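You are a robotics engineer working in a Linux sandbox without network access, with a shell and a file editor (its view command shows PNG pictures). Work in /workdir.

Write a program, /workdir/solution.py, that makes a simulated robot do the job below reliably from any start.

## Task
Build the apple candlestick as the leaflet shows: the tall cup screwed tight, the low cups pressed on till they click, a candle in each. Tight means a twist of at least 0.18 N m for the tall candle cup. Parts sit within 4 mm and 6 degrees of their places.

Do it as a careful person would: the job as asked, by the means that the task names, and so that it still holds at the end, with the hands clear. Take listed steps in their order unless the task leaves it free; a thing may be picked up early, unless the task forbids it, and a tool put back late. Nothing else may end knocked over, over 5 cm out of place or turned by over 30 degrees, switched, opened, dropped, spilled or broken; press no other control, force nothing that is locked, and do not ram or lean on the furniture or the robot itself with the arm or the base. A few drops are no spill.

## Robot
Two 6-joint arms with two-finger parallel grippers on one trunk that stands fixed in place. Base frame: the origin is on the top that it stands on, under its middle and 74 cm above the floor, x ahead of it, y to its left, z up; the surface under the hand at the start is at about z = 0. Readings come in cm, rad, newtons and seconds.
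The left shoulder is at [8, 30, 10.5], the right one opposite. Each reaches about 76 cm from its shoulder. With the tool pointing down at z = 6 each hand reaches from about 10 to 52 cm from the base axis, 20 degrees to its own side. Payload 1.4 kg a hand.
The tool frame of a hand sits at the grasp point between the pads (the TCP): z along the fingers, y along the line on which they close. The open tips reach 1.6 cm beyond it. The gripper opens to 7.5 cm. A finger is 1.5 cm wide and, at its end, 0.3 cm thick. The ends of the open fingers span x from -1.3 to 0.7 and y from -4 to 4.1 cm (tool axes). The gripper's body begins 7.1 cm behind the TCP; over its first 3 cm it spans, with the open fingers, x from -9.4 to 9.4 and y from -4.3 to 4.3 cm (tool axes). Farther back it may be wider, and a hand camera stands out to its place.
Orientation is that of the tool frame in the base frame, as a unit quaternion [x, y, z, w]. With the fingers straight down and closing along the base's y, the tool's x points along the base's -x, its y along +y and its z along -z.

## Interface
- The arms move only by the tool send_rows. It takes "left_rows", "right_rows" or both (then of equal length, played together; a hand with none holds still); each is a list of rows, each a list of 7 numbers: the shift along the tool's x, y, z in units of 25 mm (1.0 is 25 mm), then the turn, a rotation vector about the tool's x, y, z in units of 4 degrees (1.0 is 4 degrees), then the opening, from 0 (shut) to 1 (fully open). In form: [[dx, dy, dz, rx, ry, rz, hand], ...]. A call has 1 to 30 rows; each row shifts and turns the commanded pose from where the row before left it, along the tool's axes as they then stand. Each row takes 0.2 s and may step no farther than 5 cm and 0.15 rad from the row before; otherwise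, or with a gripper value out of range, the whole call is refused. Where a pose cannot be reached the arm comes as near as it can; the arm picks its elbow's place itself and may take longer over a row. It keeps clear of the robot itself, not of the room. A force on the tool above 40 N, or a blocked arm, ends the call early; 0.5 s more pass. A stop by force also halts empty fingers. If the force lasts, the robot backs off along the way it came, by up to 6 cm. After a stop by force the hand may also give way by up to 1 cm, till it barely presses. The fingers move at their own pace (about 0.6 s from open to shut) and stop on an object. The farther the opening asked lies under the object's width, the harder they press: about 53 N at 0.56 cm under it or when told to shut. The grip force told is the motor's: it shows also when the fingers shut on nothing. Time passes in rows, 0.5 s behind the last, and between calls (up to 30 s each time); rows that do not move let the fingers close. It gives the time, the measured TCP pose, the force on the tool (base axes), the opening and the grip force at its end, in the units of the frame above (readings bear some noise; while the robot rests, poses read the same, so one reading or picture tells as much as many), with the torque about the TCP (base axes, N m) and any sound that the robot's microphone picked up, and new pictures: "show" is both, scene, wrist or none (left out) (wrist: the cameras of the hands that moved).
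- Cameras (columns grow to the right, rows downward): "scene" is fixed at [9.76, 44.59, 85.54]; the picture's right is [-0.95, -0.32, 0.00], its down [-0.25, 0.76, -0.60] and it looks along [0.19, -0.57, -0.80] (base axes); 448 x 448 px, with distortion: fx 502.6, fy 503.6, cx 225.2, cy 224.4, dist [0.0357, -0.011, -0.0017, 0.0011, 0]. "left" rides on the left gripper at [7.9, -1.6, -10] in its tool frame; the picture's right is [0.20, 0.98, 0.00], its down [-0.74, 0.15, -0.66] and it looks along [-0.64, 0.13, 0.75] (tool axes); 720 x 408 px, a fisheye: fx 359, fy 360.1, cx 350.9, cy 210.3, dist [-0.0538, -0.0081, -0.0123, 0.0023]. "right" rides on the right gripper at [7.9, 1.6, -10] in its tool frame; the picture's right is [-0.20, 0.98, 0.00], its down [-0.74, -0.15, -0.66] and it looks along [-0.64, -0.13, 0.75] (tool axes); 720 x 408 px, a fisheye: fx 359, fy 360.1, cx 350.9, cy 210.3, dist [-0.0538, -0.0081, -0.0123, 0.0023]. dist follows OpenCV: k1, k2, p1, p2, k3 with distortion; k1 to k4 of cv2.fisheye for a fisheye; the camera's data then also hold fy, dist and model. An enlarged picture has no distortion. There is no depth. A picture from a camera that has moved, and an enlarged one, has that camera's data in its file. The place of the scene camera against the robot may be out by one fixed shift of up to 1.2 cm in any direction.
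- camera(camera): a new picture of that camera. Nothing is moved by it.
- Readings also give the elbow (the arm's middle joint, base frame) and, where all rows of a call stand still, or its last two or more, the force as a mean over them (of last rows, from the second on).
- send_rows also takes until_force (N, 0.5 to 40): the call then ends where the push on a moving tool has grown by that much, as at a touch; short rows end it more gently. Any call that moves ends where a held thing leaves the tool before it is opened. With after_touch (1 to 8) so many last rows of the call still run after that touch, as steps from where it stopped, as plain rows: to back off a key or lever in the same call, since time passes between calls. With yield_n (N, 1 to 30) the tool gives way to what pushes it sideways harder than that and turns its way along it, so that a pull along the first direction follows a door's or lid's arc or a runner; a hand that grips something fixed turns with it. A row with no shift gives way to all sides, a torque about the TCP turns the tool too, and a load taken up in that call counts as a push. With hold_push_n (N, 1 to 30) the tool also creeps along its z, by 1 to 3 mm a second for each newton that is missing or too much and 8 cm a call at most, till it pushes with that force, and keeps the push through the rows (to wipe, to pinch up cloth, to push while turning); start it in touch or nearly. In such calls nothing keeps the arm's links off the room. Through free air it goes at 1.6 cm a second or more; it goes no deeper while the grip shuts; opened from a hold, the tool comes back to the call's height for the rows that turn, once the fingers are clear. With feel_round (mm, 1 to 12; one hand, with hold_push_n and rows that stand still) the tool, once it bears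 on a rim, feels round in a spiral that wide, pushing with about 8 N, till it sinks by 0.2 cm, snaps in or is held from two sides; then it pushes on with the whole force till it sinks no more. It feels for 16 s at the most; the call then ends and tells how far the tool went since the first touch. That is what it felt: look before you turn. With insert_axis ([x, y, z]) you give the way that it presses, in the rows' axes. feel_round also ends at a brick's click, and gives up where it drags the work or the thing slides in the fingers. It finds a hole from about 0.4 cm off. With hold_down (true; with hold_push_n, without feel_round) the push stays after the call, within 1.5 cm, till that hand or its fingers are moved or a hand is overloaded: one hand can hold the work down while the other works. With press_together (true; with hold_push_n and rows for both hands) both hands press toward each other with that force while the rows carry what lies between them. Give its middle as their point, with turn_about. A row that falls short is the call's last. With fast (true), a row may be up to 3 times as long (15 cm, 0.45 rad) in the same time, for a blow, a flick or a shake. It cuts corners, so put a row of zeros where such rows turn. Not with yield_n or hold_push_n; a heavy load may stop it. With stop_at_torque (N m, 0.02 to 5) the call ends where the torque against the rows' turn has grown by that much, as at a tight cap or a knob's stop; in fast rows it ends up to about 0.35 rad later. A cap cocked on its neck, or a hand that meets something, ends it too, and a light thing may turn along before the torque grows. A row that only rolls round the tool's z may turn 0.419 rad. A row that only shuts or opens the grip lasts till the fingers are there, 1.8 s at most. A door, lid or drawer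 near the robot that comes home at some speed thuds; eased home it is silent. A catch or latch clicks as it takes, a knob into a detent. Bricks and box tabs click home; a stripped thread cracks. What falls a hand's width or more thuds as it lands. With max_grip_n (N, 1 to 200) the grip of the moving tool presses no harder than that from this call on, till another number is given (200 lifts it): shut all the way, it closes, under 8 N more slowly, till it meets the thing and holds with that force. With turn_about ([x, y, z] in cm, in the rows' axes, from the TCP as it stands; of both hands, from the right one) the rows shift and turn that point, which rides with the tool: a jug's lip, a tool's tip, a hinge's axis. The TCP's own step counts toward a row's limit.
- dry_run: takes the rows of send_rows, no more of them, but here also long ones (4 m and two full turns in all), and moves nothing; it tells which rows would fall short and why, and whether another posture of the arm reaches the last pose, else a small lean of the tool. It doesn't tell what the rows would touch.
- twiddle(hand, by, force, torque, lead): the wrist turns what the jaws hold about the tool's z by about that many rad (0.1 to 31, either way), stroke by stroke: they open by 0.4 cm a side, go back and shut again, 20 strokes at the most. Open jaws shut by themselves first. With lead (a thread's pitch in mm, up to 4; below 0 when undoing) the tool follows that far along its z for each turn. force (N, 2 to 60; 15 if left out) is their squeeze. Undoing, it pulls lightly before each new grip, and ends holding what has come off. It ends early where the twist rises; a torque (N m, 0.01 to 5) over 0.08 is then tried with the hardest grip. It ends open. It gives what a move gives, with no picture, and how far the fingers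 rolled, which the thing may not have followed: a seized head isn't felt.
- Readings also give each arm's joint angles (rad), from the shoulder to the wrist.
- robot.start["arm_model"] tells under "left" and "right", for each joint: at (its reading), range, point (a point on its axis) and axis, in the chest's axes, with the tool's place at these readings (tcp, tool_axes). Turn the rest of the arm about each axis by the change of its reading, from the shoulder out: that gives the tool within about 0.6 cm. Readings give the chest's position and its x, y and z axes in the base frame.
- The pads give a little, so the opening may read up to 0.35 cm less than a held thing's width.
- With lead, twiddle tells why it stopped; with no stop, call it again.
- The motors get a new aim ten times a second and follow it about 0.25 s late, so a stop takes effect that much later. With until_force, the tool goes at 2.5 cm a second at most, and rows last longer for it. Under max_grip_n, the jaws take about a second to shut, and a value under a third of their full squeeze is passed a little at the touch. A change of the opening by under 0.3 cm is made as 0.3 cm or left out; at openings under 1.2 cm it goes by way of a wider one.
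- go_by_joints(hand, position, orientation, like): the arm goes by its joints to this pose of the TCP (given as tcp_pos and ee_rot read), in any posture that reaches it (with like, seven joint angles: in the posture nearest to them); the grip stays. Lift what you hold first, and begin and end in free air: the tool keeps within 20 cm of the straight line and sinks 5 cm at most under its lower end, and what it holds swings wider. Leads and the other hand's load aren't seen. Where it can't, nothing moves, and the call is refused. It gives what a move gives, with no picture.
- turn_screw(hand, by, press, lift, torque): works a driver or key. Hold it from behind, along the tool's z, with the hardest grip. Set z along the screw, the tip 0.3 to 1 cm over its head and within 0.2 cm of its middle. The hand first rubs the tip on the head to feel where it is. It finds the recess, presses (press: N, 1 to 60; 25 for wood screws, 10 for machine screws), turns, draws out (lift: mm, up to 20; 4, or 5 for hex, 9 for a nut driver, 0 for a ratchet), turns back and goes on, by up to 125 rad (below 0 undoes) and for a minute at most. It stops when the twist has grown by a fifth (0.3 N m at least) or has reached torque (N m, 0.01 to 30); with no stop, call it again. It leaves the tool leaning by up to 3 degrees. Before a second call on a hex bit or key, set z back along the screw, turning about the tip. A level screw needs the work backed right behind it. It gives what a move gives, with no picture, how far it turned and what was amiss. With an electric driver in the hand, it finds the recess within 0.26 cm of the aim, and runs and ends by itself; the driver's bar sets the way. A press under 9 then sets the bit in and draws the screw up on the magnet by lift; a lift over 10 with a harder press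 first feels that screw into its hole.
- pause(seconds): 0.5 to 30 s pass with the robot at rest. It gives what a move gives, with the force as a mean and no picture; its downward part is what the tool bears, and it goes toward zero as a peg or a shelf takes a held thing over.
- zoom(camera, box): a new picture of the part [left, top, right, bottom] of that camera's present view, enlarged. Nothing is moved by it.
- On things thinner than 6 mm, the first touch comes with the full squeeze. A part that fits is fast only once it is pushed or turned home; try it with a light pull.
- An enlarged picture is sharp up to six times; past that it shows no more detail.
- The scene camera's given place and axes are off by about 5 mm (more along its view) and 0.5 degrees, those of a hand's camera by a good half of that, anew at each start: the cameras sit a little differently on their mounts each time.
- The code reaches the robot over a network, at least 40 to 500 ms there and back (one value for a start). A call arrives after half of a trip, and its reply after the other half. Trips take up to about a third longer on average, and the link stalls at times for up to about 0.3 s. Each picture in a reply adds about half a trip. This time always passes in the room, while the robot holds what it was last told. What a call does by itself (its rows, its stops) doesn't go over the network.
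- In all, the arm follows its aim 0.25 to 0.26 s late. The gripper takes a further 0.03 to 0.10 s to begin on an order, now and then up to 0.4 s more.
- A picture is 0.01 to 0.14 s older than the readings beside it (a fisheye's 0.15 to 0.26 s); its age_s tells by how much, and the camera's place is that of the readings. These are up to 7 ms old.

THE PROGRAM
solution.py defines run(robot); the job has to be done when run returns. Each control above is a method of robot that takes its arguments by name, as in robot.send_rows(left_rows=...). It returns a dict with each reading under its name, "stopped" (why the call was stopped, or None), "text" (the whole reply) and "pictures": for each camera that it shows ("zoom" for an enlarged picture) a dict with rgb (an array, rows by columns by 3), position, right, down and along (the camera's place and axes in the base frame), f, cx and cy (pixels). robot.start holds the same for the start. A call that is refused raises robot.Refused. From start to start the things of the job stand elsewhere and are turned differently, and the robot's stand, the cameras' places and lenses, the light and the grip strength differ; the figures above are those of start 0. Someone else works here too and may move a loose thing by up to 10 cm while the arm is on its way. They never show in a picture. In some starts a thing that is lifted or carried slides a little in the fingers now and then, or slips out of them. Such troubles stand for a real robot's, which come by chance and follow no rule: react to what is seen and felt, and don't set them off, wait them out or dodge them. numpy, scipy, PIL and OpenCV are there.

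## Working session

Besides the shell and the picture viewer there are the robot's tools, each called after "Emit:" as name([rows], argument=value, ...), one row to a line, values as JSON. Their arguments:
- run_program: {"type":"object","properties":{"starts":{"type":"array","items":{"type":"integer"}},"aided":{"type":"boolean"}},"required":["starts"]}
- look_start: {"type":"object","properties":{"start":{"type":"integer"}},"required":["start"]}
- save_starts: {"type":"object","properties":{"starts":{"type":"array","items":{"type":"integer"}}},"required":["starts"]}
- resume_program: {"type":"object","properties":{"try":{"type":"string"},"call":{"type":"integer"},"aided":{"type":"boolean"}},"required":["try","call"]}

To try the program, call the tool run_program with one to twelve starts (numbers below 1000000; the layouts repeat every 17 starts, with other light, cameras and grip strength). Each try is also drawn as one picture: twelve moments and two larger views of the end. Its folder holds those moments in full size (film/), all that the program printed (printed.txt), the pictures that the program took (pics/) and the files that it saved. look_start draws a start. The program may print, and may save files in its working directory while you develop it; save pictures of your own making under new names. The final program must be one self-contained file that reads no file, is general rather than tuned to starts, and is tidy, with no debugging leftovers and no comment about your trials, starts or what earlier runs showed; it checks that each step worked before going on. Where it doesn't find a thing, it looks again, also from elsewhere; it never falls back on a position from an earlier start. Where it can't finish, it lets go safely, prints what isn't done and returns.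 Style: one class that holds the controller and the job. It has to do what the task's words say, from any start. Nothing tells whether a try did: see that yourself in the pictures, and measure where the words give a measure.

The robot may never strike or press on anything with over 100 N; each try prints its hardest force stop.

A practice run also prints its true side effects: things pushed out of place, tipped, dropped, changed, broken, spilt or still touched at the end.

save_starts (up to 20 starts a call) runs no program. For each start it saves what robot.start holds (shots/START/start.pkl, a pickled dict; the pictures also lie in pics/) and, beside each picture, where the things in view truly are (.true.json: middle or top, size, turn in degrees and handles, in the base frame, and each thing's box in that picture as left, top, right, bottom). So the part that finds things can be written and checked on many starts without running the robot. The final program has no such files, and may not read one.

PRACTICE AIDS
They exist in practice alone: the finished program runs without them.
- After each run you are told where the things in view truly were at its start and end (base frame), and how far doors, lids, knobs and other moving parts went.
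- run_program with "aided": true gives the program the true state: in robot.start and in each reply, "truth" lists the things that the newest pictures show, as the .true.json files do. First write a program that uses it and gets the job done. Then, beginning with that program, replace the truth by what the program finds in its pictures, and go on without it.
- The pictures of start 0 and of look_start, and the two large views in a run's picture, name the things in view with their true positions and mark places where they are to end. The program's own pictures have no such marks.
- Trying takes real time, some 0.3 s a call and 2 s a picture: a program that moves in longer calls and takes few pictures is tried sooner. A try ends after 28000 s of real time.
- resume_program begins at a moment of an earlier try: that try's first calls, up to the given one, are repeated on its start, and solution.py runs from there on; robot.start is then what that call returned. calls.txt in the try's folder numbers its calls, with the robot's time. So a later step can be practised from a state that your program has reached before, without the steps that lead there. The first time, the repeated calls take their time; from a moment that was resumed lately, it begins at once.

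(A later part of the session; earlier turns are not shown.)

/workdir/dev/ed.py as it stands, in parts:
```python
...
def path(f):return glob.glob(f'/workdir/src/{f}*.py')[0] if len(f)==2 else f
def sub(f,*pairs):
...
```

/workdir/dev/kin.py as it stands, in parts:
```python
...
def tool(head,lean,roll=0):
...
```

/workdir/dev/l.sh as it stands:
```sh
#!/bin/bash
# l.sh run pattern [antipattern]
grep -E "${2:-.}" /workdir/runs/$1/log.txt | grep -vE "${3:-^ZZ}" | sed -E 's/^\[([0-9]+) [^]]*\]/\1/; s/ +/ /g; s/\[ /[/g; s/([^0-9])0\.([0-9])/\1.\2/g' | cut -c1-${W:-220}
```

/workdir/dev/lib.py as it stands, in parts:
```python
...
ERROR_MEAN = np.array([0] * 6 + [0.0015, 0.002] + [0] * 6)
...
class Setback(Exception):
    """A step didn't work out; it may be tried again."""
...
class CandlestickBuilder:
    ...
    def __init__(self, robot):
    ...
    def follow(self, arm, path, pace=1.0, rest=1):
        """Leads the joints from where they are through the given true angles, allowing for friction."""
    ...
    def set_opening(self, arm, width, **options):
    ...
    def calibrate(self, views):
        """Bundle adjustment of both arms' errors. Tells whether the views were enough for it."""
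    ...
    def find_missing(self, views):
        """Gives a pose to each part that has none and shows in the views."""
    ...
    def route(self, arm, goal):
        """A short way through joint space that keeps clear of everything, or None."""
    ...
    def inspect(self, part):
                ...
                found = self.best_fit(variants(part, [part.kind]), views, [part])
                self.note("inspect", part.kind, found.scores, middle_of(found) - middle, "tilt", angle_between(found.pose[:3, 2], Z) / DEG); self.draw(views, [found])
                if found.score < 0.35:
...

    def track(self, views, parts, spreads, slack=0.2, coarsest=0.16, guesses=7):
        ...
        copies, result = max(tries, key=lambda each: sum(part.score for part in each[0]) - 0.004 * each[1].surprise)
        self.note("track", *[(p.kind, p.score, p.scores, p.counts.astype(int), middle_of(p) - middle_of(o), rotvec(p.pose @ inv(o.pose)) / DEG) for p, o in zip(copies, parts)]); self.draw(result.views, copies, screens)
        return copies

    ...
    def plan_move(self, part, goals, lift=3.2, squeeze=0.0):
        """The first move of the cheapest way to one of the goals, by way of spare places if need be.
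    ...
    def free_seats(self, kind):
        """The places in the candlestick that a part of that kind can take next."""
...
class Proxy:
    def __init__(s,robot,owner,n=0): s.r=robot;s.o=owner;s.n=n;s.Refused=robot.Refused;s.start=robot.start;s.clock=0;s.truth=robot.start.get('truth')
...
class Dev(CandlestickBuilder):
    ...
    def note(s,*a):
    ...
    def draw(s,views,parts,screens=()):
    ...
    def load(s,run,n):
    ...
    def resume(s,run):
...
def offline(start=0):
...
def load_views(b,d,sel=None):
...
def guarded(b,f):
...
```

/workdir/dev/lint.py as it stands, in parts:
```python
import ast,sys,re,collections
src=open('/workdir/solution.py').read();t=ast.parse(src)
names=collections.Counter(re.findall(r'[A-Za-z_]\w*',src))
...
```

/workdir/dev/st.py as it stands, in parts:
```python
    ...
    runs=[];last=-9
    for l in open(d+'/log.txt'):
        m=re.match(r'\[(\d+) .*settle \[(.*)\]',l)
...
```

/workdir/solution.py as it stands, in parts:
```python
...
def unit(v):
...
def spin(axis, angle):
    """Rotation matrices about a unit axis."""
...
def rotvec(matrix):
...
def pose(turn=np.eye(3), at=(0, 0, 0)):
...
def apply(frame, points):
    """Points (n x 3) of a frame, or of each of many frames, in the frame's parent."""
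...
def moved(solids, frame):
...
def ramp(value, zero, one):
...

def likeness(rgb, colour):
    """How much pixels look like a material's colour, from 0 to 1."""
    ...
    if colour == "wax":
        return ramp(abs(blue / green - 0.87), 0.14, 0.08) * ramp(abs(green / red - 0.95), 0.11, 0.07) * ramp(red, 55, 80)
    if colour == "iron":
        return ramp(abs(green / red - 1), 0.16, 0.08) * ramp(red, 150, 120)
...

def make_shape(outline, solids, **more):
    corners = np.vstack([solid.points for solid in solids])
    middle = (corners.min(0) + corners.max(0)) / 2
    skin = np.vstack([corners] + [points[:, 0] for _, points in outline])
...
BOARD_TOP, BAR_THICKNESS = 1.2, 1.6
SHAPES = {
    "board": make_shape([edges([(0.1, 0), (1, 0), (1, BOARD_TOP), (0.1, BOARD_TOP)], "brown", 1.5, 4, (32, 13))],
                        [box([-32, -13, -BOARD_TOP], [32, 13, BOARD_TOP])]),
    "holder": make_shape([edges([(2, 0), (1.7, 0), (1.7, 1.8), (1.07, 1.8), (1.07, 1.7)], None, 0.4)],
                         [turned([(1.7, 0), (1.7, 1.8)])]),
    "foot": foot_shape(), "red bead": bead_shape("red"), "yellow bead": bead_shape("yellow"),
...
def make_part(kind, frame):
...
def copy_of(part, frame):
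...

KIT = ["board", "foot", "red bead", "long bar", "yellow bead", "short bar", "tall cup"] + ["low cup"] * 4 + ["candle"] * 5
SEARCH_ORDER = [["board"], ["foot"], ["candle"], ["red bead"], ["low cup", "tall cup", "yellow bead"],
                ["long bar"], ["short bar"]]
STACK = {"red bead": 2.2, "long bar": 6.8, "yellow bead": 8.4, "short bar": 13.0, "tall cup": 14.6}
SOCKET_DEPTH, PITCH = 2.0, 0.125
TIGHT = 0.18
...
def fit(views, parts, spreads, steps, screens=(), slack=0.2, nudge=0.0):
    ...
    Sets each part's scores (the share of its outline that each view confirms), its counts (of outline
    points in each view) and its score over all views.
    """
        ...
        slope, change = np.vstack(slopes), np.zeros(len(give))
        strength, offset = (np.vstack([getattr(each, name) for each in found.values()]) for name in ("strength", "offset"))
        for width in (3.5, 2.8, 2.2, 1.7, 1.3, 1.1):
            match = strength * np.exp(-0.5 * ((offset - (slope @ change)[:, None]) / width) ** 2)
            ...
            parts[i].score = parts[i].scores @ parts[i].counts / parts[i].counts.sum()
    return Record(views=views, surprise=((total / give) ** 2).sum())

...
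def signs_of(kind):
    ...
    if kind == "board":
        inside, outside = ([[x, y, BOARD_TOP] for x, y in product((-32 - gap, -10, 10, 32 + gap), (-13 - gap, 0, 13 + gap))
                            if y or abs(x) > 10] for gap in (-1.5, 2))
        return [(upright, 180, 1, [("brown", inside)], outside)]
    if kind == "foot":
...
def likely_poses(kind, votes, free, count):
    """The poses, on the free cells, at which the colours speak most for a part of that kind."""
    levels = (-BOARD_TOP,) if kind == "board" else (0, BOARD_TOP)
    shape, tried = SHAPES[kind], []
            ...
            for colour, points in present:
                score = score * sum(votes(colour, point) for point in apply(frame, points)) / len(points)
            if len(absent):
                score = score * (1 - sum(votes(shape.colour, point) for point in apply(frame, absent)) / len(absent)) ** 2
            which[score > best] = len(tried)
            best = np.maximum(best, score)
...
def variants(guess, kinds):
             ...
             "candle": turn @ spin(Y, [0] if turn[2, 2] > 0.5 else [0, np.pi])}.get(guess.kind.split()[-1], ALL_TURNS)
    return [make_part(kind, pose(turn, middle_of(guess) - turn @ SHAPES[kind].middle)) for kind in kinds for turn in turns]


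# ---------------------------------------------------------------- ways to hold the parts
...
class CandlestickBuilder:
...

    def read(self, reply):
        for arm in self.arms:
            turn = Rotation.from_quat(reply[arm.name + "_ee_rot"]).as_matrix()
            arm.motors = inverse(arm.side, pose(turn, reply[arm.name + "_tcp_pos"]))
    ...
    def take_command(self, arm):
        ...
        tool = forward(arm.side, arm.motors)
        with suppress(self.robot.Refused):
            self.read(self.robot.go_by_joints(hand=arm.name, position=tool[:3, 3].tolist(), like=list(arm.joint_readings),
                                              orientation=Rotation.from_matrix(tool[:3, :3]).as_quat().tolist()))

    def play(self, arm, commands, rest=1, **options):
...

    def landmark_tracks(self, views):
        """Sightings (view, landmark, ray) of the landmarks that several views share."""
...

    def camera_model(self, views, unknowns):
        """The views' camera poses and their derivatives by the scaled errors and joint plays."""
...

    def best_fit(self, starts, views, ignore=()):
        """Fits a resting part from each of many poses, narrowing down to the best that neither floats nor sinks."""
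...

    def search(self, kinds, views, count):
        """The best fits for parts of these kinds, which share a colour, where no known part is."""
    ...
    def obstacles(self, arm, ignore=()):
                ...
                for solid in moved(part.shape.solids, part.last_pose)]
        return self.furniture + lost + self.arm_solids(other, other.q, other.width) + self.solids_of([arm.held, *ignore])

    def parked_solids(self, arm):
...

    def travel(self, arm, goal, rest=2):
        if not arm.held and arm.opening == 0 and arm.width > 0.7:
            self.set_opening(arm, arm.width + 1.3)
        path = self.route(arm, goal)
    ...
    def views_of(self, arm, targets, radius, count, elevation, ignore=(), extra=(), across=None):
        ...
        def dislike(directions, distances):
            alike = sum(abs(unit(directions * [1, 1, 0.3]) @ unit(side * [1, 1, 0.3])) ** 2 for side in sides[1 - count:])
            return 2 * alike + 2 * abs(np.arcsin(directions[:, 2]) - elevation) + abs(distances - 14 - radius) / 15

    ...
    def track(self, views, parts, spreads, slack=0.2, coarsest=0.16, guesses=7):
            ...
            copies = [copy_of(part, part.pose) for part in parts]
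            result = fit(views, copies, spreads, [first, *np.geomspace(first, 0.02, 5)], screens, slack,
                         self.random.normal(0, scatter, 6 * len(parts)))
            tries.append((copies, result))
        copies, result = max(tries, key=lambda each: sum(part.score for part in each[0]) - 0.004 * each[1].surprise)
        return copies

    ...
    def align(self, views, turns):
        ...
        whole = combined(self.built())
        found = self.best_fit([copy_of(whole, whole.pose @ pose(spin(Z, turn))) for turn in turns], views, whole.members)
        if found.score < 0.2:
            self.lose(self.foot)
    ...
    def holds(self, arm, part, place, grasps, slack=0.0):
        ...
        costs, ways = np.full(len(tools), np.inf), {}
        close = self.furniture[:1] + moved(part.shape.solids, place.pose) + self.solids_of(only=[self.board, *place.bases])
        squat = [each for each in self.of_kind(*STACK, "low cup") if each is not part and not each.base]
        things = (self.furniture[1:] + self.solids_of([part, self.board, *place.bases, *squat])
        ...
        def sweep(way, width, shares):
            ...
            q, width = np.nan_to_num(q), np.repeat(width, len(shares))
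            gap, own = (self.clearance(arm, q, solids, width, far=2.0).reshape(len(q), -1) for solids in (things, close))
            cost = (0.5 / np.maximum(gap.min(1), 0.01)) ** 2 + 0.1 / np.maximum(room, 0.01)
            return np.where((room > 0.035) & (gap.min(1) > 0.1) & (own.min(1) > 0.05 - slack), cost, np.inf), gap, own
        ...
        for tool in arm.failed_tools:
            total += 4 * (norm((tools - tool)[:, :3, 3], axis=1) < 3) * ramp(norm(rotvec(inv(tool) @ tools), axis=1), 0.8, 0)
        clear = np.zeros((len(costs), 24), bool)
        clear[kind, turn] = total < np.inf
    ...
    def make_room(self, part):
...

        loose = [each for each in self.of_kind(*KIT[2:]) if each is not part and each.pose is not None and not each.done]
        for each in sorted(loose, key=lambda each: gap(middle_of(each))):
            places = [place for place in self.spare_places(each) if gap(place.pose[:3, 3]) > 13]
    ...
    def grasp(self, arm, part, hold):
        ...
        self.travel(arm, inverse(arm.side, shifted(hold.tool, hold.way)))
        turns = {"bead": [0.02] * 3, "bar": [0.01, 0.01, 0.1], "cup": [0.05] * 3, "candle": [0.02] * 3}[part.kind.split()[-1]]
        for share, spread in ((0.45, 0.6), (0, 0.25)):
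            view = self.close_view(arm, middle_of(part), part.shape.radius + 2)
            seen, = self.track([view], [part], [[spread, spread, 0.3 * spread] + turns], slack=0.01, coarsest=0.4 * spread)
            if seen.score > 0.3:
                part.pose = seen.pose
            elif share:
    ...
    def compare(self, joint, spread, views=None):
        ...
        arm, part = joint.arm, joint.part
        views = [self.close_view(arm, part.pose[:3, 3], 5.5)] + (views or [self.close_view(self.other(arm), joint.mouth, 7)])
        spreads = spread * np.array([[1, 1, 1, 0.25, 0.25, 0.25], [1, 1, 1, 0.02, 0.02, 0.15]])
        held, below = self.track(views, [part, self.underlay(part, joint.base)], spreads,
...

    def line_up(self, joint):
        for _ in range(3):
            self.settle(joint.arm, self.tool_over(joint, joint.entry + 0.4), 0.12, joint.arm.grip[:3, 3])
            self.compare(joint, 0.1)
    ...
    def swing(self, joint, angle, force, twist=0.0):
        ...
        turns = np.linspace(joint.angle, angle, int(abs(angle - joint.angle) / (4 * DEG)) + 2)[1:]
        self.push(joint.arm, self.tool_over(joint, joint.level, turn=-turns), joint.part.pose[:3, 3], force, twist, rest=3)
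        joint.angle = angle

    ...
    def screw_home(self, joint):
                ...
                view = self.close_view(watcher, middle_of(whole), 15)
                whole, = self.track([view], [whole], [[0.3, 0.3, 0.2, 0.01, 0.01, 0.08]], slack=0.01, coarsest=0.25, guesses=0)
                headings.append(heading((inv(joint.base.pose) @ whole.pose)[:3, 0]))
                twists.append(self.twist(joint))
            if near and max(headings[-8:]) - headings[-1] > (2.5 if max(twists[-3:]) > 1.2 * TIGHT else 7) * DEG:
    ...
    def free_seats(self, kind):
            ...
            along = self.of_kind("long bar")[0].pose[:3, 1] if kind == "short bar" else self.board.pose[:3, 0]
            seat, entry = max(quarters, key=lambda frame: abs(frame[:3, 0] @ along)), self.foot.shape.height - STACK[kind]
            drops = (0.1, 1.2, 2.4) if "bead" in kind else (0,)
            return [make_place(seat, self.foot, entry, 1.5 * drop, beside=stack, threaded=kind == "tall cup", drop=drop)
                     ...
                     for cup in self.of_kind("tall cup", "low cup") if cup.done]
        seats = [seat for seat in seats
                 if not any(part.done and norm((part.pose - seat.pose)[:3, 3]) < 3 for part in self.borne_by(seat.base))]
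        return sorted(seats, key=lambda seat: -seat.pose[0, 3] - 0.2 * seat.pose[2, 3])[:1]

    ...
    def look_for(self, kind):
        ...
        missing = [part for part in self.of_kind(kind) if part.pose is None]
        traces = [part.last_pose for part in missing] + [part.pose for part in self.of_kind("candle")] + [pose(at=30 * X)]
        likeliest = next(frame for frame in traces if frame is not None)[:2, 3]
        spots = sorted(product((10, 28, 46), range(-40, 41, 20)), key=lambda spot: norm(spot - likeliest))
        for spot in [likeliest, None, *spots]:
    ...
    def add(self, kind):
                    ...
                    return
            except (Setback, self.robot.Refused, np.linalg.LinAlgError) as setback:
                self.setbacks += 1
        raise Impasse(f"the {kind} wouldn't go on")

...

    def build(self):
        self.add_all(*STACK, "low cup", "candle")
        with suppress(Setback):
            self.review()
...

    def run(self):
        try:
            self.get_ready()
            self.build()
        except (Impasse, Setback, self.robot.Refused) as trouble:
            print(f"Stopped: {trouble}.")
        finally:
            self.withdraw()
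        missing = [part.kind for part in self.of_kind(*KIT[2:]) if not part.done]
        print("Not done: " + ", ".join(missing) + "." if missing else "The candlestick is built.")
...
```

```bash
cd /workdir && cat > /tmp/t1.py <<'EOF'
import sys,re;sys.path.insert(0,'dev')
from ed import *
s=open(path('00')).read()
s=re.sub(r'def turn_onto\(.*?\n\n\n','',s,flags=re.S,count=1);open(path('00'),'w').write(s)
sub('20','''        return ramp(abs(blue / green - 0.87), 0.14, 0.08) * ramp(abs(green / red - 0.95), 0.11, 0.07) * ramp(red, 55, 80)
''','''        creamy = ramp(abs(blue / green - 0.87), 0.14, 0.08) * ramp(abs(green / red - 0.95), 0.11, 0.07)
        return creamy * ramp(red, 55, 80)
''','''KIT = ["board", "foot", "red bead", "long bar", "yellow bead", "short bar", "tall cup"] + ["low cup"] * 4 + ["candle"] * 5
''','''# What goes on the post, in the leaflet's order, and at what height above the foot's underside.
STACK = {"red bead": 2.2, "long bar": 6.8, "yellow bead": 8.4, "short bar": 13.0, "tall cup": 14.6}
KIT = ["board", "foot", *STACK] + ["low cup"] * 4 + ["candle"] * 5
''','''["short bar"]]
STACK = {"red bead": 2.2, "long bar": 6.8, "yellow bead": 8.4, "short bar": 13.0, "tall cup": 14.6}
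''','''["short bar"]]
''','''def make_shape(outline, solids, **more):
''','''def make_shape(outline, solids, **more):
    """A part's edges, by which it is seen, and its solids, which take up room."""
''')
sub('25','''        strength, offset = (np.vstack([getattr(each, name) for each in found.values()]) for name in ("strength", "offset"))
''','''        strength = np.vstack([each.strength for each in found.values()])
        offset = np.vstack([each.offset for each in found.values()])
''','''    return Record(views=views, surprise=((total / give) ** 2).sum())''','''    return ((total / give) ** 2).sum()''',
'''points in each view) and its score over all views.''','''points in each view) and its score over all views. Gives the sum of the squared moves, in spreads.''')
sub('30','''        inside, outside = ([[x, y, BOARD_TOP] for x, y in product((-32 - gap, -10, 10, 32 + gap), (-13 - gap, 0, 13 + gap))
                            if y or abs(x) > 10] for gap in (-1.5, 2))
''','''        inside, outside = ([[x, y, BOARD_TOP] for x in (-32 - gap, -10, 10, 32 + gap) for y in (-13 - gap, 0, 13 + gap)
                            if y or abs(x) > 10] for gap in (-1.5, 2))
''','''                score = score * sum(votes(colour, point) for point in apply(frame, points)) / len(points)
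''','''                score = score * support(colour, apply(frame, points))
''','''                score = score * (1 - sum(votes(shape.colour, point) for point in apply(frame, absent)) / len(absent)) ** 2
''','''                score = score * (1 - support(shape.colour, apply(frame, absent))) ** 2
''','''    levels = (-BOARD_TOP,) if kind == "board"''','''    def support(colour, points):
        return sum(votes(colour, point) for point in points) / len(points)

    levels = (-BOARD_TOP,) if kind == "board"''','''    return [make_part(kind, pose(turn, middle_of(guess) - turn @ SHAPES[kind].middle)) for kind in kinds for turn in turns]
''','''    return [make_part(kind, pose(turn, middle_of(guess) - turn @ SHAPES[kind].middle))
            for kind in kinds for turn in turns]
''')
sub('40','''        with suppress(self.robot.Refused):
            self.read(self.robot.go_by_joints(hand=arm.name, position=tool[:3, 3].tolist(), like=list(arm.joint_readings),
                                              orientation=Rotation.from_matrix(tool[:3, :3]).as_quat().tolist()))
''','''        position, orientation = tool[:3, 3].tolist(), Rotation.from_matrix(tool[:3, :3]).as_quat().tolist()
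        with suppress(self.robot.Refused):
            self.read(self.robot.go_by_joints(hand=arm.name, position=position, orientation=orientation,
                                              like=list(arm.joint_readings)))
''','''    def read(self, reply):
''','''    def read(self, reply):
        """Takes both arms' state from a reply."""
''')
s=open(path('50')).read();a=s.index('def landmark_tracks');b=s.index('def camera_model')
open(path('50'),'w').write(s[:a]+s[a:b].replace('likeness','alike')+s[b:])
sub('60','''        return self.furniture + lost + self.arm_solids(other, other.q, other.width) + self.solids_of([arm.held, *ignore])
''','''        known = self.solids_of([arm.held, *ignore])
        return self.furniture + lost + self.arm_solids(other, other.q, other.width) + known
''','''    def travel(self, arm, goal, rest=2):
''','''    def travel(self, arm, goal, rest=2):
        """Takes the arm to a posture by a clear way."""
''')
sub('62','''            alike = sum(abs(unit(directions * [1, 1, 0.3]) @ unit(side * [1, 1, 0.3])) ** 2 for side in sides[1 - count:])
''','''            flat = unit(directions * [1, 1, 0.3])
            alike = sum((flat @ unit(side * [1, 1, 0.3])) ** 2 for side in sides[1 - count:])
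''','''        found = self.best_fit([copy_of(whole, whole.pose @ pose(spin(Z, turn))) for turn in turns], views, whole.members)
''','''        guesses = [copy_of(whole, whole.pose @ pose(spin(Z, turn))) for turn in turns]
        found = self.best_fit(guesses, views, whole.members)
''','''            result = fit(views, copies, spreads, [first, *np.geomspace(first, 0.02, 5)], screens, slack,
                         self.random.normal(0, scatter, 6 * len(parts)))
            tries.append((copies, result))
        copies, result = max(tries, key=lambda each: sum(part.score for part in each[0]) - 0.004 * each[1].surprise)
''','''            surprise = fit(views, copies, spreads, [first, *np.geomspace(first, 0.02, 5)], screens, slack,
                           self.random.normal(0, scatter, 6 * len(parts)))
            tries.append((sum(part.score for part in copies) - 0.004 * surprise, copies))
        copies = max(tries, key=lambda each: each[0])[1]
''','self.draw(result.views,','self.draw(views,')
s=open(path('55')).read();a=s.index('def best_fit');b=s.index('def search')
open(path('55'),'w').write(s[:a]+s[a:b].replace('starts','guesses')+s[b:])
sub('65','''        close = self.furniture[:1] + moved(part.shape.solids, place.pose) + self.solids_of(only=[self.board, *place.bases])
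''','''        close = self.furniture[:1] + self.solids_of(only=[copy_of(part, place.pose), self.board, *place.bases])
''','''            gap, own = (self.clearance(arm, q, solids, width, far=2.0).reshape(len(q), -1) for solids in (things, close))
''','''            gap, own = (self.clearance(arm, q, each, width, far=2.0).reshape(len(q), -1) for each in (things, close))
''','''            total += 4 * (norm((tools - tool)[:, :3, 3], axis=1) < 3) * ramp(norm(rotvec(inv(tool) @ tools), axis=1), 0.8, 0)
''','''            change = inv(tool) @ tools
            total += 4 * (norm(change[:, :3, 3], axis=1) < 3) * ramp(norm(rotvec(change), axis=1), 0.8, 0)
''','''        loose = [each for each in self.of_kind(*KIT[2:]) if each is not part and each.pose is not None and not each.done]
''','''        loose = [each for each in self.of_kind(*KIT[2:]) if not (each is part or each.pose is None or each.done)]
''')
sub('70','''        turns = {"bead": [0.02] * 3, "bar": [0.01, 0.01, 0.1], "cup": [0.05] * 3, "candle": [0.02] * 3}[part.kind.split()[-1]]
''','''        turns = {"bar": [0.01, 0.01, 0.1], "cup": [0.05] * 3}.get(part.kind.split()[-1], [0.02] * 3)
''','''            seen, = self.track([view], [part], [[spread, spread, 0.3 * spread] + turns], slack=0.01, coarsest=0.4 * spread)
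''','''            seen, = self.track([view], [part], [[spread, spread, 0.3 * spread] + turns],
                               slack=0.01, coarsest=0.4 * spread)
''')
sub('75','''        views = [self.close_view(arm, part.pose[:3, 3], 5.5)] + (views or [self.close_view(self.other(arm), joint.mouth, 7)])
''','''        own = self.close_view(arm, part.pose[:3, 3], 5.5)
        views = [own] + (views or [self.close_view(self.other(arm), joint.mouth, 7)])
''','''        self.push(joint.arm, self.tool_over(joint, joint.level, turn=-turns), joint.part.pose[:3, 3], force, twist, rest=3)
''','''        tools = self.tool_over(joint, joint.level, turn=-turns)
        self.push(joint.arm, tools, joint.part.pose[:3, 3], force, twist, rest=3)
''','''                whole, = self.track([view], [whole], [[0.3, 0.3, 0.2, 0.01, 0.01, 0.08]], slack=0.01, coarsest=0.25, guesses=0)
''','''                whole, = self.track([view], [whole], [[0.3, 0.3, 0.2, 0.01, 0.01, 0.08]],
                                    slack=0.01, coarsest=0.25, guesses=0)
''','''    def line_up(self, joint):
''','''    def line_up(self, joint):
        """Centres the part over its base by sight and lowers it till they meet."""
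''')
sub('80','''            seat, entry = max(quarters, key=lambda frame: abs(frame[:3, 0] @ along)), self.foot.shape.height - STACK[kind]
''','''            seat = max(quarters, key=lambda frame: abs(frame[:3, 0] @ along))
            entry = self.foot.shape.height - STACK[kind]
''','''        seats = [seat for seat in seats
                 if not any(part.done and norm((part.pose - seat.pose)[:3, 3]) < 3 for part in self.borne_by(seat.base))]
''','''        seats = [seat for seat in seats if not any(part.done and norm((part.pose - seat.pose)[:3, 3]) < 3
                                                   for part in self.borne_by(seat.base))]
''','''        traces = [part.last_pose for part in missing] + [part.pose for part in self.of_kind("candle")] + [pose(at=30 * X)]
        likeliest = next(frame for frame in traces if frame is not None)[:2, 3]
''','''        traces = [part.last_pose for part in missing] + [part.pose for part in self.of_kind("candle")]
        likeliest = next((frame for frame in traces if frame is not None), pose(at=30 * X))[:2, 3]
''','''            except (Setback, self.robot.Refused, np.linalg.LinAlgError) as setback:
                self.note("SETBACK", setback)
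''','''            except (Setback, self.robot.Refused, ValueError) as setback:
                self.note("SETBACK", setback, traceback.format_exc() if isinstance(setback, ValueError) else "")
                print(f"Trying again, as {setback}.")
''','''        except (Impasse, Setback, self.robot.Refused) as trouble:
            print(f"Stopped: {trouble}.")
        finally:
            self.withdraw()
''','''        except Exception as trouble:
            print(f"Stopped: {trouble}.")
        self.withdraw()
''','''    def run(self):
''','''    def run(self):
        """Does the job. Whatever stops it, the hands are taken clear and the outcome is told."""
''','''    def build(self):
''','''    def build(self):
        """Takes the leaflet's steps in their order, then checks the whole and makes good what is amiss."""
''')
EOF
python3 /tmp/t1.py && python3 dev/build.py && awk 'length>120{print FILENAME":"NR": "length": "$0}' solution.py | cut -c1-170; python3 dev/lint.py; grep -n "fit(" solution.py; python3 - <<'EOF'
import re
s=open('/workdir/solution.py').read()
for m in re.finditer(r'\n\n\n\n|\n\n\n +\S|[^\n]\n *# -----',s): print(s[:m.start()].count('\n')+1,repr(s[m.start():m.end()+30]))
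EOF
grep -n "#" solution.py | cut -c1-140
```

```text
unused def __init__
attrs never read set()
no docstring ['bar_shape', 'foot_shape', 'colours_at', '__init__', 'sweep']
515:def fit(views, parts, spreads, steps, screens=(), slack=0.2, nudge=0.0):
1062:    def best_fit(self, guesses, views, ignore=()):
1068:                fit(shown, [part], [[1, 1, 1, level, level, 0.4]], steps, screens, slack=0.1)
1088:                found.append(self.best_fit(variants(guess, kinds), shown))
1336:                found = self.best_fit(variants(part, [part.kind]), views, [part])
1347:            surprise = fit(views, copies, spreads, [first, *np.geomspace(first, 0.02, 5)], screens, slack,
1364:        found = self.best_fit(guesses, views, whole.members)
1624:    def misfit(self, joint):
1629:        return self.misfit(joint)[2, 3]
1676:            if norm(self.misfit(joint)[:2, 3]) < 0.14:
1711:        caught = self.height(joint) < joint.entry - depth and norm(self.misfit(joint)[:2, 3]) < 0.4
1720:            if self.clicked() or norm(self.misfit(joint)[:2, 3]) > 0.7:
1813:        astray = norm(self.misfit(joint)[:2, 3]) > 0.6 and not (part.felt_home or place.threaded)
1030 '\n\n\n    # -----------------------------'
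1841 ')\n    # -----------------------------------'
25:# ---------------------------------------------------------------- geometry
161:# ---------------------------------------------------------------- the arms' kinematics
173:# An arm's errors: six joint offsets, the give of its large and of its small joints under load
174:# (rad per N m), and the turn and shift of its camera on the mount.
263:# The robot's shape: as solids (link, solid) for what it hides, and as balls for what it might touch.
300:# ---------------------------------------------------------------- the parts
442:# What goes on the post, in the leaflet's order, and at what height above the foot's underside.
451:# ---------------------------------------------------------------- fitting outlines to pictures
567:# ---------------------------------------------------------------- where to search for parts
675:# ---------------------------------------------------------------- ways to hold the parts
757:    # ------------------------------------------------------------ readings and motion
862:    # ------------------------------------------------------------ pictures
912:    # ------------------------------------------------------------ calibration
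1033:    # ------------------------------------------------------------ finding the parts
1140:    # ------------------------------------------------------------ keeping clear
1290:    # ------------------------------------------------------------ close looks
1373:    # ------------------------------------------------------------ planning grasps
1525:    # ------------------------------------------------------------ handling
1618:    # ------------------------------------------------------------ joining parts
1842:    # ------------------------------------------------------------ the job
```

```bash
cd /workdir && python3 - <<'EOF'
import sys;sys.path.insert(0,'dev')
from ed import *
s=open(path('50')).read();open(path('50'),'w').write(s.rstrip('\n')+'\n')
s=open(path('75')).read();open(path('75'),'w').write(s.rstrip('\n')+'\n\n')
sub('80','''            print(f"Stopped: {trouble}.")
''','''            self.note("STOPPED", traceback.format_exc())
            print(f"Stopped: {trouble}.")
''')
EOF
grep -E "raise .*(stopped short|slipped|isn't where)" runs/02[2-8]*/log.txt | grep -v "out of reach" | sed -E 's/runs\///; s/\/log.txt//' | cut -c1-170 | head -40
```

```text
022_start17:[180 566s 742r] raise the yellow bead isn't where it was
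022_start19:[207 656s 958r] raise the left arm stopped short: stopped in row 11 (left hand): the held thing left the tool; the commanded pose is now the measured one
022_start19:[210 660s 960r] raise the red bead slipped out over its place
022_start19:[813 2209s 2992r] raise the right arm stopped short: stopped in row 13 (right hand): the held thing left the tool; the commanded pose is now the measured one
022_start19:[815 2212s 2994r] raise the low cup isn't where it was
022_start20:[64 214s 358r] raise the red bead isn't where it was
022_start22:[134 417s 526r] raise the red bead isn't where it was
022_start22:[241 791s 1093r] raise the foot isn't where it was
022_start23:[767 1993s 2616r] raise the low cup isn't where it was
022_start23:[780 2038s 2650r] raise the low cup isn't where it was
022_start23:[792 2077s 2682r] raise the low cup isn't where it was
022_start23:[804 2116s 2714r] raise the low cup isn't where it was
022_start23:[816 2156s 2746r] raise the low cup isn't where it was
022_start23:[828 2194s 2779r] raise the low cup isn't where it was
022_start23:[840 2234s 2811r] raise the low cup isn't where it was
022_start23:[852 2273s 2844r] raise the low cup isn't where it was
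022_start23:[864 2312s 2880r] raise the low cup isn't where it was
022_start23:[876 2351s 2915r] raise the low cup isn't where it was
022_start23:[888 2391s 2951r] raise the low cup isn't where it was
022_start23:[900 2430s 2987r] raise the low cup isn't where it was
022_start23:[912 2470s 3027r] raise the low cup isn't where it was
022_start23:[924 2509s 3067r] raise the low cup isn't where it was
022_start23:[936 2548s 3107r] raise the low cup isn't where it was
022_start23:[948 2587s 3145r] raise the low cup isn't where it was
022_start23:[960 2625s 3185r] raise the low cup isn't where it was
022_start23:[972 2664s 3223r] raise the low cup isn't where it was
022_start23:[984 2703s 3258r] raise the low cup isn't where it was
022_start23:[996 2742s 3293r] raise the low cup isn't where it was
022_start23:[1008 2780s 3329r] raise the low cup isn't where it was
022_start23:[1020 2818s 3363r] raise the low cup isn't where it was
022_start23:[1032 2856s 3397r] raise the low cup isn't where it was
022_start23:[1044 2896s 3433r] raise the low cup isn't where it was
022_start23:[1056 2934s 3468r] raise the low cup isn't where it was
022_start23:[1068 2974s 3503r] raise the low cup isn't where it was
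022_start23:[1080 3014s 3538r] raise the low cup isn't where it was
022_start23:[1092 3054s 3574r] raise the low cup isn't where it was
022_start23:[1104 3093s 3612r] raise the low cup isn't where it was
022_start23:[1116 3132s 3650r] raise the low cup isn't where it was
022_start26:[531 1545s 2150r] raise the right arm stopped short: stopped in row 6 (right hand): the held thing left the tool; the commanded pose is now the measured one
022_start26:[534 1549s 2158r] raise the tall cup slipped out over its place
```

```bash
cd /workdir && W=150 dev/l.sh 028_start42 "raise|plan|set down|search|inspect|TEXT|SAVED" | head -30
```

```text
58 search ((board [36.19 -2.55 -.5 ] .70) (board [36.68 -22.36 -.47] .38) (board [36.18 -2.53 -.51] .71))
58 search ((foot [38.34 -2.55 8.54] .64) (foot [38.35 -2.55 8.53] .65) (foot [38.86 -1.87 7.76] .30))
58 search ((candle [45.37 -24.74 5.72] .56) (candle [39.16 -16.65 5.76] .65) (candle [39.43 -27.71 5.78] .60) (candle [45.26 -19.26 5.64] .55) (candle
58 search ((red bead [24.53 19.83 3.46] .68) (red bead [24.8 19.82 3.54] .57) (red bead [24.78 19.81 3.54] .64))
58 search ((low cup [33.48 -14.25 2.49] .58) (low cup [33.68 -21.3 2.44] .58) (low cup [21.54 -23.28 1.48] .58) (yellow bead [28.13 12.23 3.41] .69) (
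58 search ((long bar [44.28 17.76 1.81] .61) (long bar [35.66 11.47 1.9 ] .00) (long bar [22.62 -14.18 .86] .13))
58 search ((short bar [37.28 17.62 1.89] .57) (short bar [34.81 18.09 2.47] .13) (short bar [32.75 7.22 2.32] .17))
58 SAVED red bead
64 inspect red bead [.75 .79] [0. .05 -.3 ] tilt .64
64 plan red bead left cost 2.36 from [24.54 19.87 3.17] lean 36.00 to [38.26 -2.55 2.98] 3.20 5.40
119 SAVED long bar
119 plan long bar left cost 1.42 from [44.28 17.76 1.81] lean 45.00 to [38. -2.42 7.42] 3.20 2.80
171 SAVED yellow bead
180 inspect yellow bead [.83 .93] [-.12 .19 -.01] tilt .53
180 plan yellow bead right cost 1.28 from [28.19 12.47 3.15] lean 42.00 to [38.21 -2.28 9.16] 3.20 5.40
225 SAVED short bar
225 plan short bar left cost 1.48 from [37.28 17.62 1.89] lean 45.00 to [38.41 -2.59 13.59] 3.20 2.80
237 TEXT stopped in row 10 (left hand): the held thing left the tool; the commanded pose is now the measured one
237 raise the left arm stopped short: stopped in row 10 (left hand): the held thing left the tool; the commanded pose is now the measured one
239 raise the short bar isn't where it was
250 search ((short bar [36.47 18.56 1.9 ] .66) (short bar [32.2 9.58 2.58] .15))
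250 plan short bar left cost 1.99 from [36.47 18.56 1.9 ] lean 51.00 to [38.41 -2.59 13.59] 3.20 2.80
296 SAVED tall cup
302 inspect tall cup [.72 .75] [-.08 .06 .31] tilt 74.61
302 plan tall cup right cost 4.61 from [25.18 -5.49 2.78] lean 60.00 to [38.38 -2.28 15.26] 3.20 2.70
698 SAVED low cup
706 inspect low cup [.82 .84] [.06 -.06 .1 ] tilt .78
706 plan low cup right cost 2.99 from [33.54 -14.31 2.59] lean 40.00 to [44.57 -2.92 15.18] 3.20 2.70
748 TEXT heard: snap
759 SAVED low cup
```

```bash
cd /workdir && cat > dev/go.py <<'EOF'

class Drops(Dev):
    """practice only: lets chosen parts go in mid-carry, to exercise the recovery code"""
    def travel(s,arm,goal,rest=2):
        p=arm.held
        if p and not p.base and s.drops.get(p.kind,99)<=sum(x.done for x in s.of_kind(p.kind)):
            path=s.route(arm,goal)
            if path is not None:
                del s.drops[p.kind]
                pts=np.vstack([arm.q,path]);m=np.r_[0,np.cumsum(norm(np.diff(pts,axis=0),axis=1))];f=s.rng.uniform(.12,.6)*m[-1]
                s.follow(arm,np.vstack([pts[m<f],[np.interp(f,m,c) for c in pts.T]]),0.8)
                s.note('TESTDROP',p.kind,middle_of(p))
                s.set_opening(arm,arm.width+1.2);s.set_opening(arm,0)
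                raise Setback('test drop')
        super().travel(arm,goal,rest)
    def get_ready(s):
        if s.robot.start['clock']>1:s.resume(RUN)
        else:super().get_ready()
def run(robot):
    b=Drops(robot)
    b.rng=np.random.default_rng(int(abs(sum(robot.start['left_tcp_pos'])+3*sum(robot.start['right_tcp_pos']))*100))
    b.drops={}
    if DROPS:
        b.drops['candle']=b.rng.integers(5)
        k=b.rng.choice(['low cup','low cup','low cup','long bar','short bar','tall cup','','']);b.drops[str(k)]=b.rng.integers(4)*(k=='low cup')
    b.note('drops',b.drops)
    Setback.__init__=lambda s,m:(Exception.__init__(s,m),b.note('raise',m))[0]
    def job():
        b.run();b.note('FINISHED',sum(p.done for p in b.parts))
    guarded(b,job)
EOF
cat > dev/mk.sh <<'EOF'
#!/bin/bash
# mk.sh RUN [drops 0/1]: dev build that resumes from states of RUN when resumed
cd /workdir; (echo "RUN='$1';DROPS=${2:-0}"; cat dev/go.py) > /tmp/go.py; python3 dev/build.py /tmp/go.py; python3 dev/build.py lib
EOF
dev/mk.sh 030 1; export OMP_NUM_THREADS=1 OPENBLAS_NUM_THREADS=1; cat > /tmp/chk.py <<'EOF'
import sys;sys.path.insert(0,'/workdir/dev')
from lib import *
import time
b=offline(8);b.load('028_start42',58)
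t=time.time()
for k in ('red bead','long bar'):
    m=b.plan_move(b.of_kind(k)[0],b.free_seats(k));print(k,m.cost,time.time()-t)
m.arm.failed_tools.append(m.hold.tool);print(b.plan_move(b.of_kind(k)[0],b.free_seats(k)).cost)
V=load_views(b,'/workdir/runs/028_start42',set(range(65)))
vs=[V[n] for n in sorted(V) if n>58]
p=b.of_kind('red bead')[0];b.track(vs,[p],[[.3]*3+[.05]*3])
sv=[V[n] for n in sorted(V) if n<=58]
for a in b.arms:a.errors=ERROR_MEAN
print(b.calibrate(sv))
for q in b.of_kind('long bar','candle'):q.pose=None
b.find_missing(sv);print([q.pose is not None for q in b.parts],[q.kind for q in b.parts][:8],KIT)
EOF
python3 /tmp/chk.py 2>&1 | cut -c1-200
```

```text
red bead 7.657889315463031 0.9527182579040527
long bar 1.414840680083986 1.296726942062378
3.138205667910256
track (red bead 0.39 [0.36 0.44] [125  73] [-0.1   0.08 -0.11] [ 0.55 -0.95 -1.2 ])
calib 768 0.90 [125  69  55 163 279 191 158 179 150 118 253  78 155 196 148 142 262 328 146  84 183 145 334 226] doubt [[0.12 0.17 0.3  0.26 0.07 0.29]
 [0.12 0.16 0.27 0.25 0.07 0.29]] [[0.07 0.04 0.08]
 [0.06 0.04 0.07]] play [0.87 0.5  0.53 0.78 0.54 0.58] ([ 0.69  0.12  0.01  1.01 -1.93 -1.75  0.08  0.26 -0.25  0.4   0.29] [ 0.25 -0.   -0.35]) ([ 1.09  0.37 -0.54 -2.05 -0.39 -7.09  0.08  0.11  0.2
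True
search ((candle [ 45.1  -24.41   5.69] 0.28) (candle [ 39.13 -16.64   5.82] 0.54) (candle [ 39.42 -27.7    5.81] 0.52) (candle [ 45.26 -19.26   5.66] 0.46) (candle [ 39.24 -22.17   5.82] 0.49) (candle
search ((long bar [44.29 17.73  1.84] 0.60) (long bar [35.57 11.46  2.28] 0.00) (long bar [ 22.62 -14.07   0.94] 0.12))
[True, True, True, True, True, True, True, True, True, True, True, True, True, True, True, False, True, True, True, True, True] ['board', 'foot', 'red bead', 'long bar', 'yellow bead', 'short bar', 't
```

```bash
cd /workdir && rm -rf runs/02[0-9]*/pics; tail -3 solution.py
```

```text
    def job():
        b.run();b.note('FINISHED',sum(p.done for p in b.parts))
    guarded(b,job)
```

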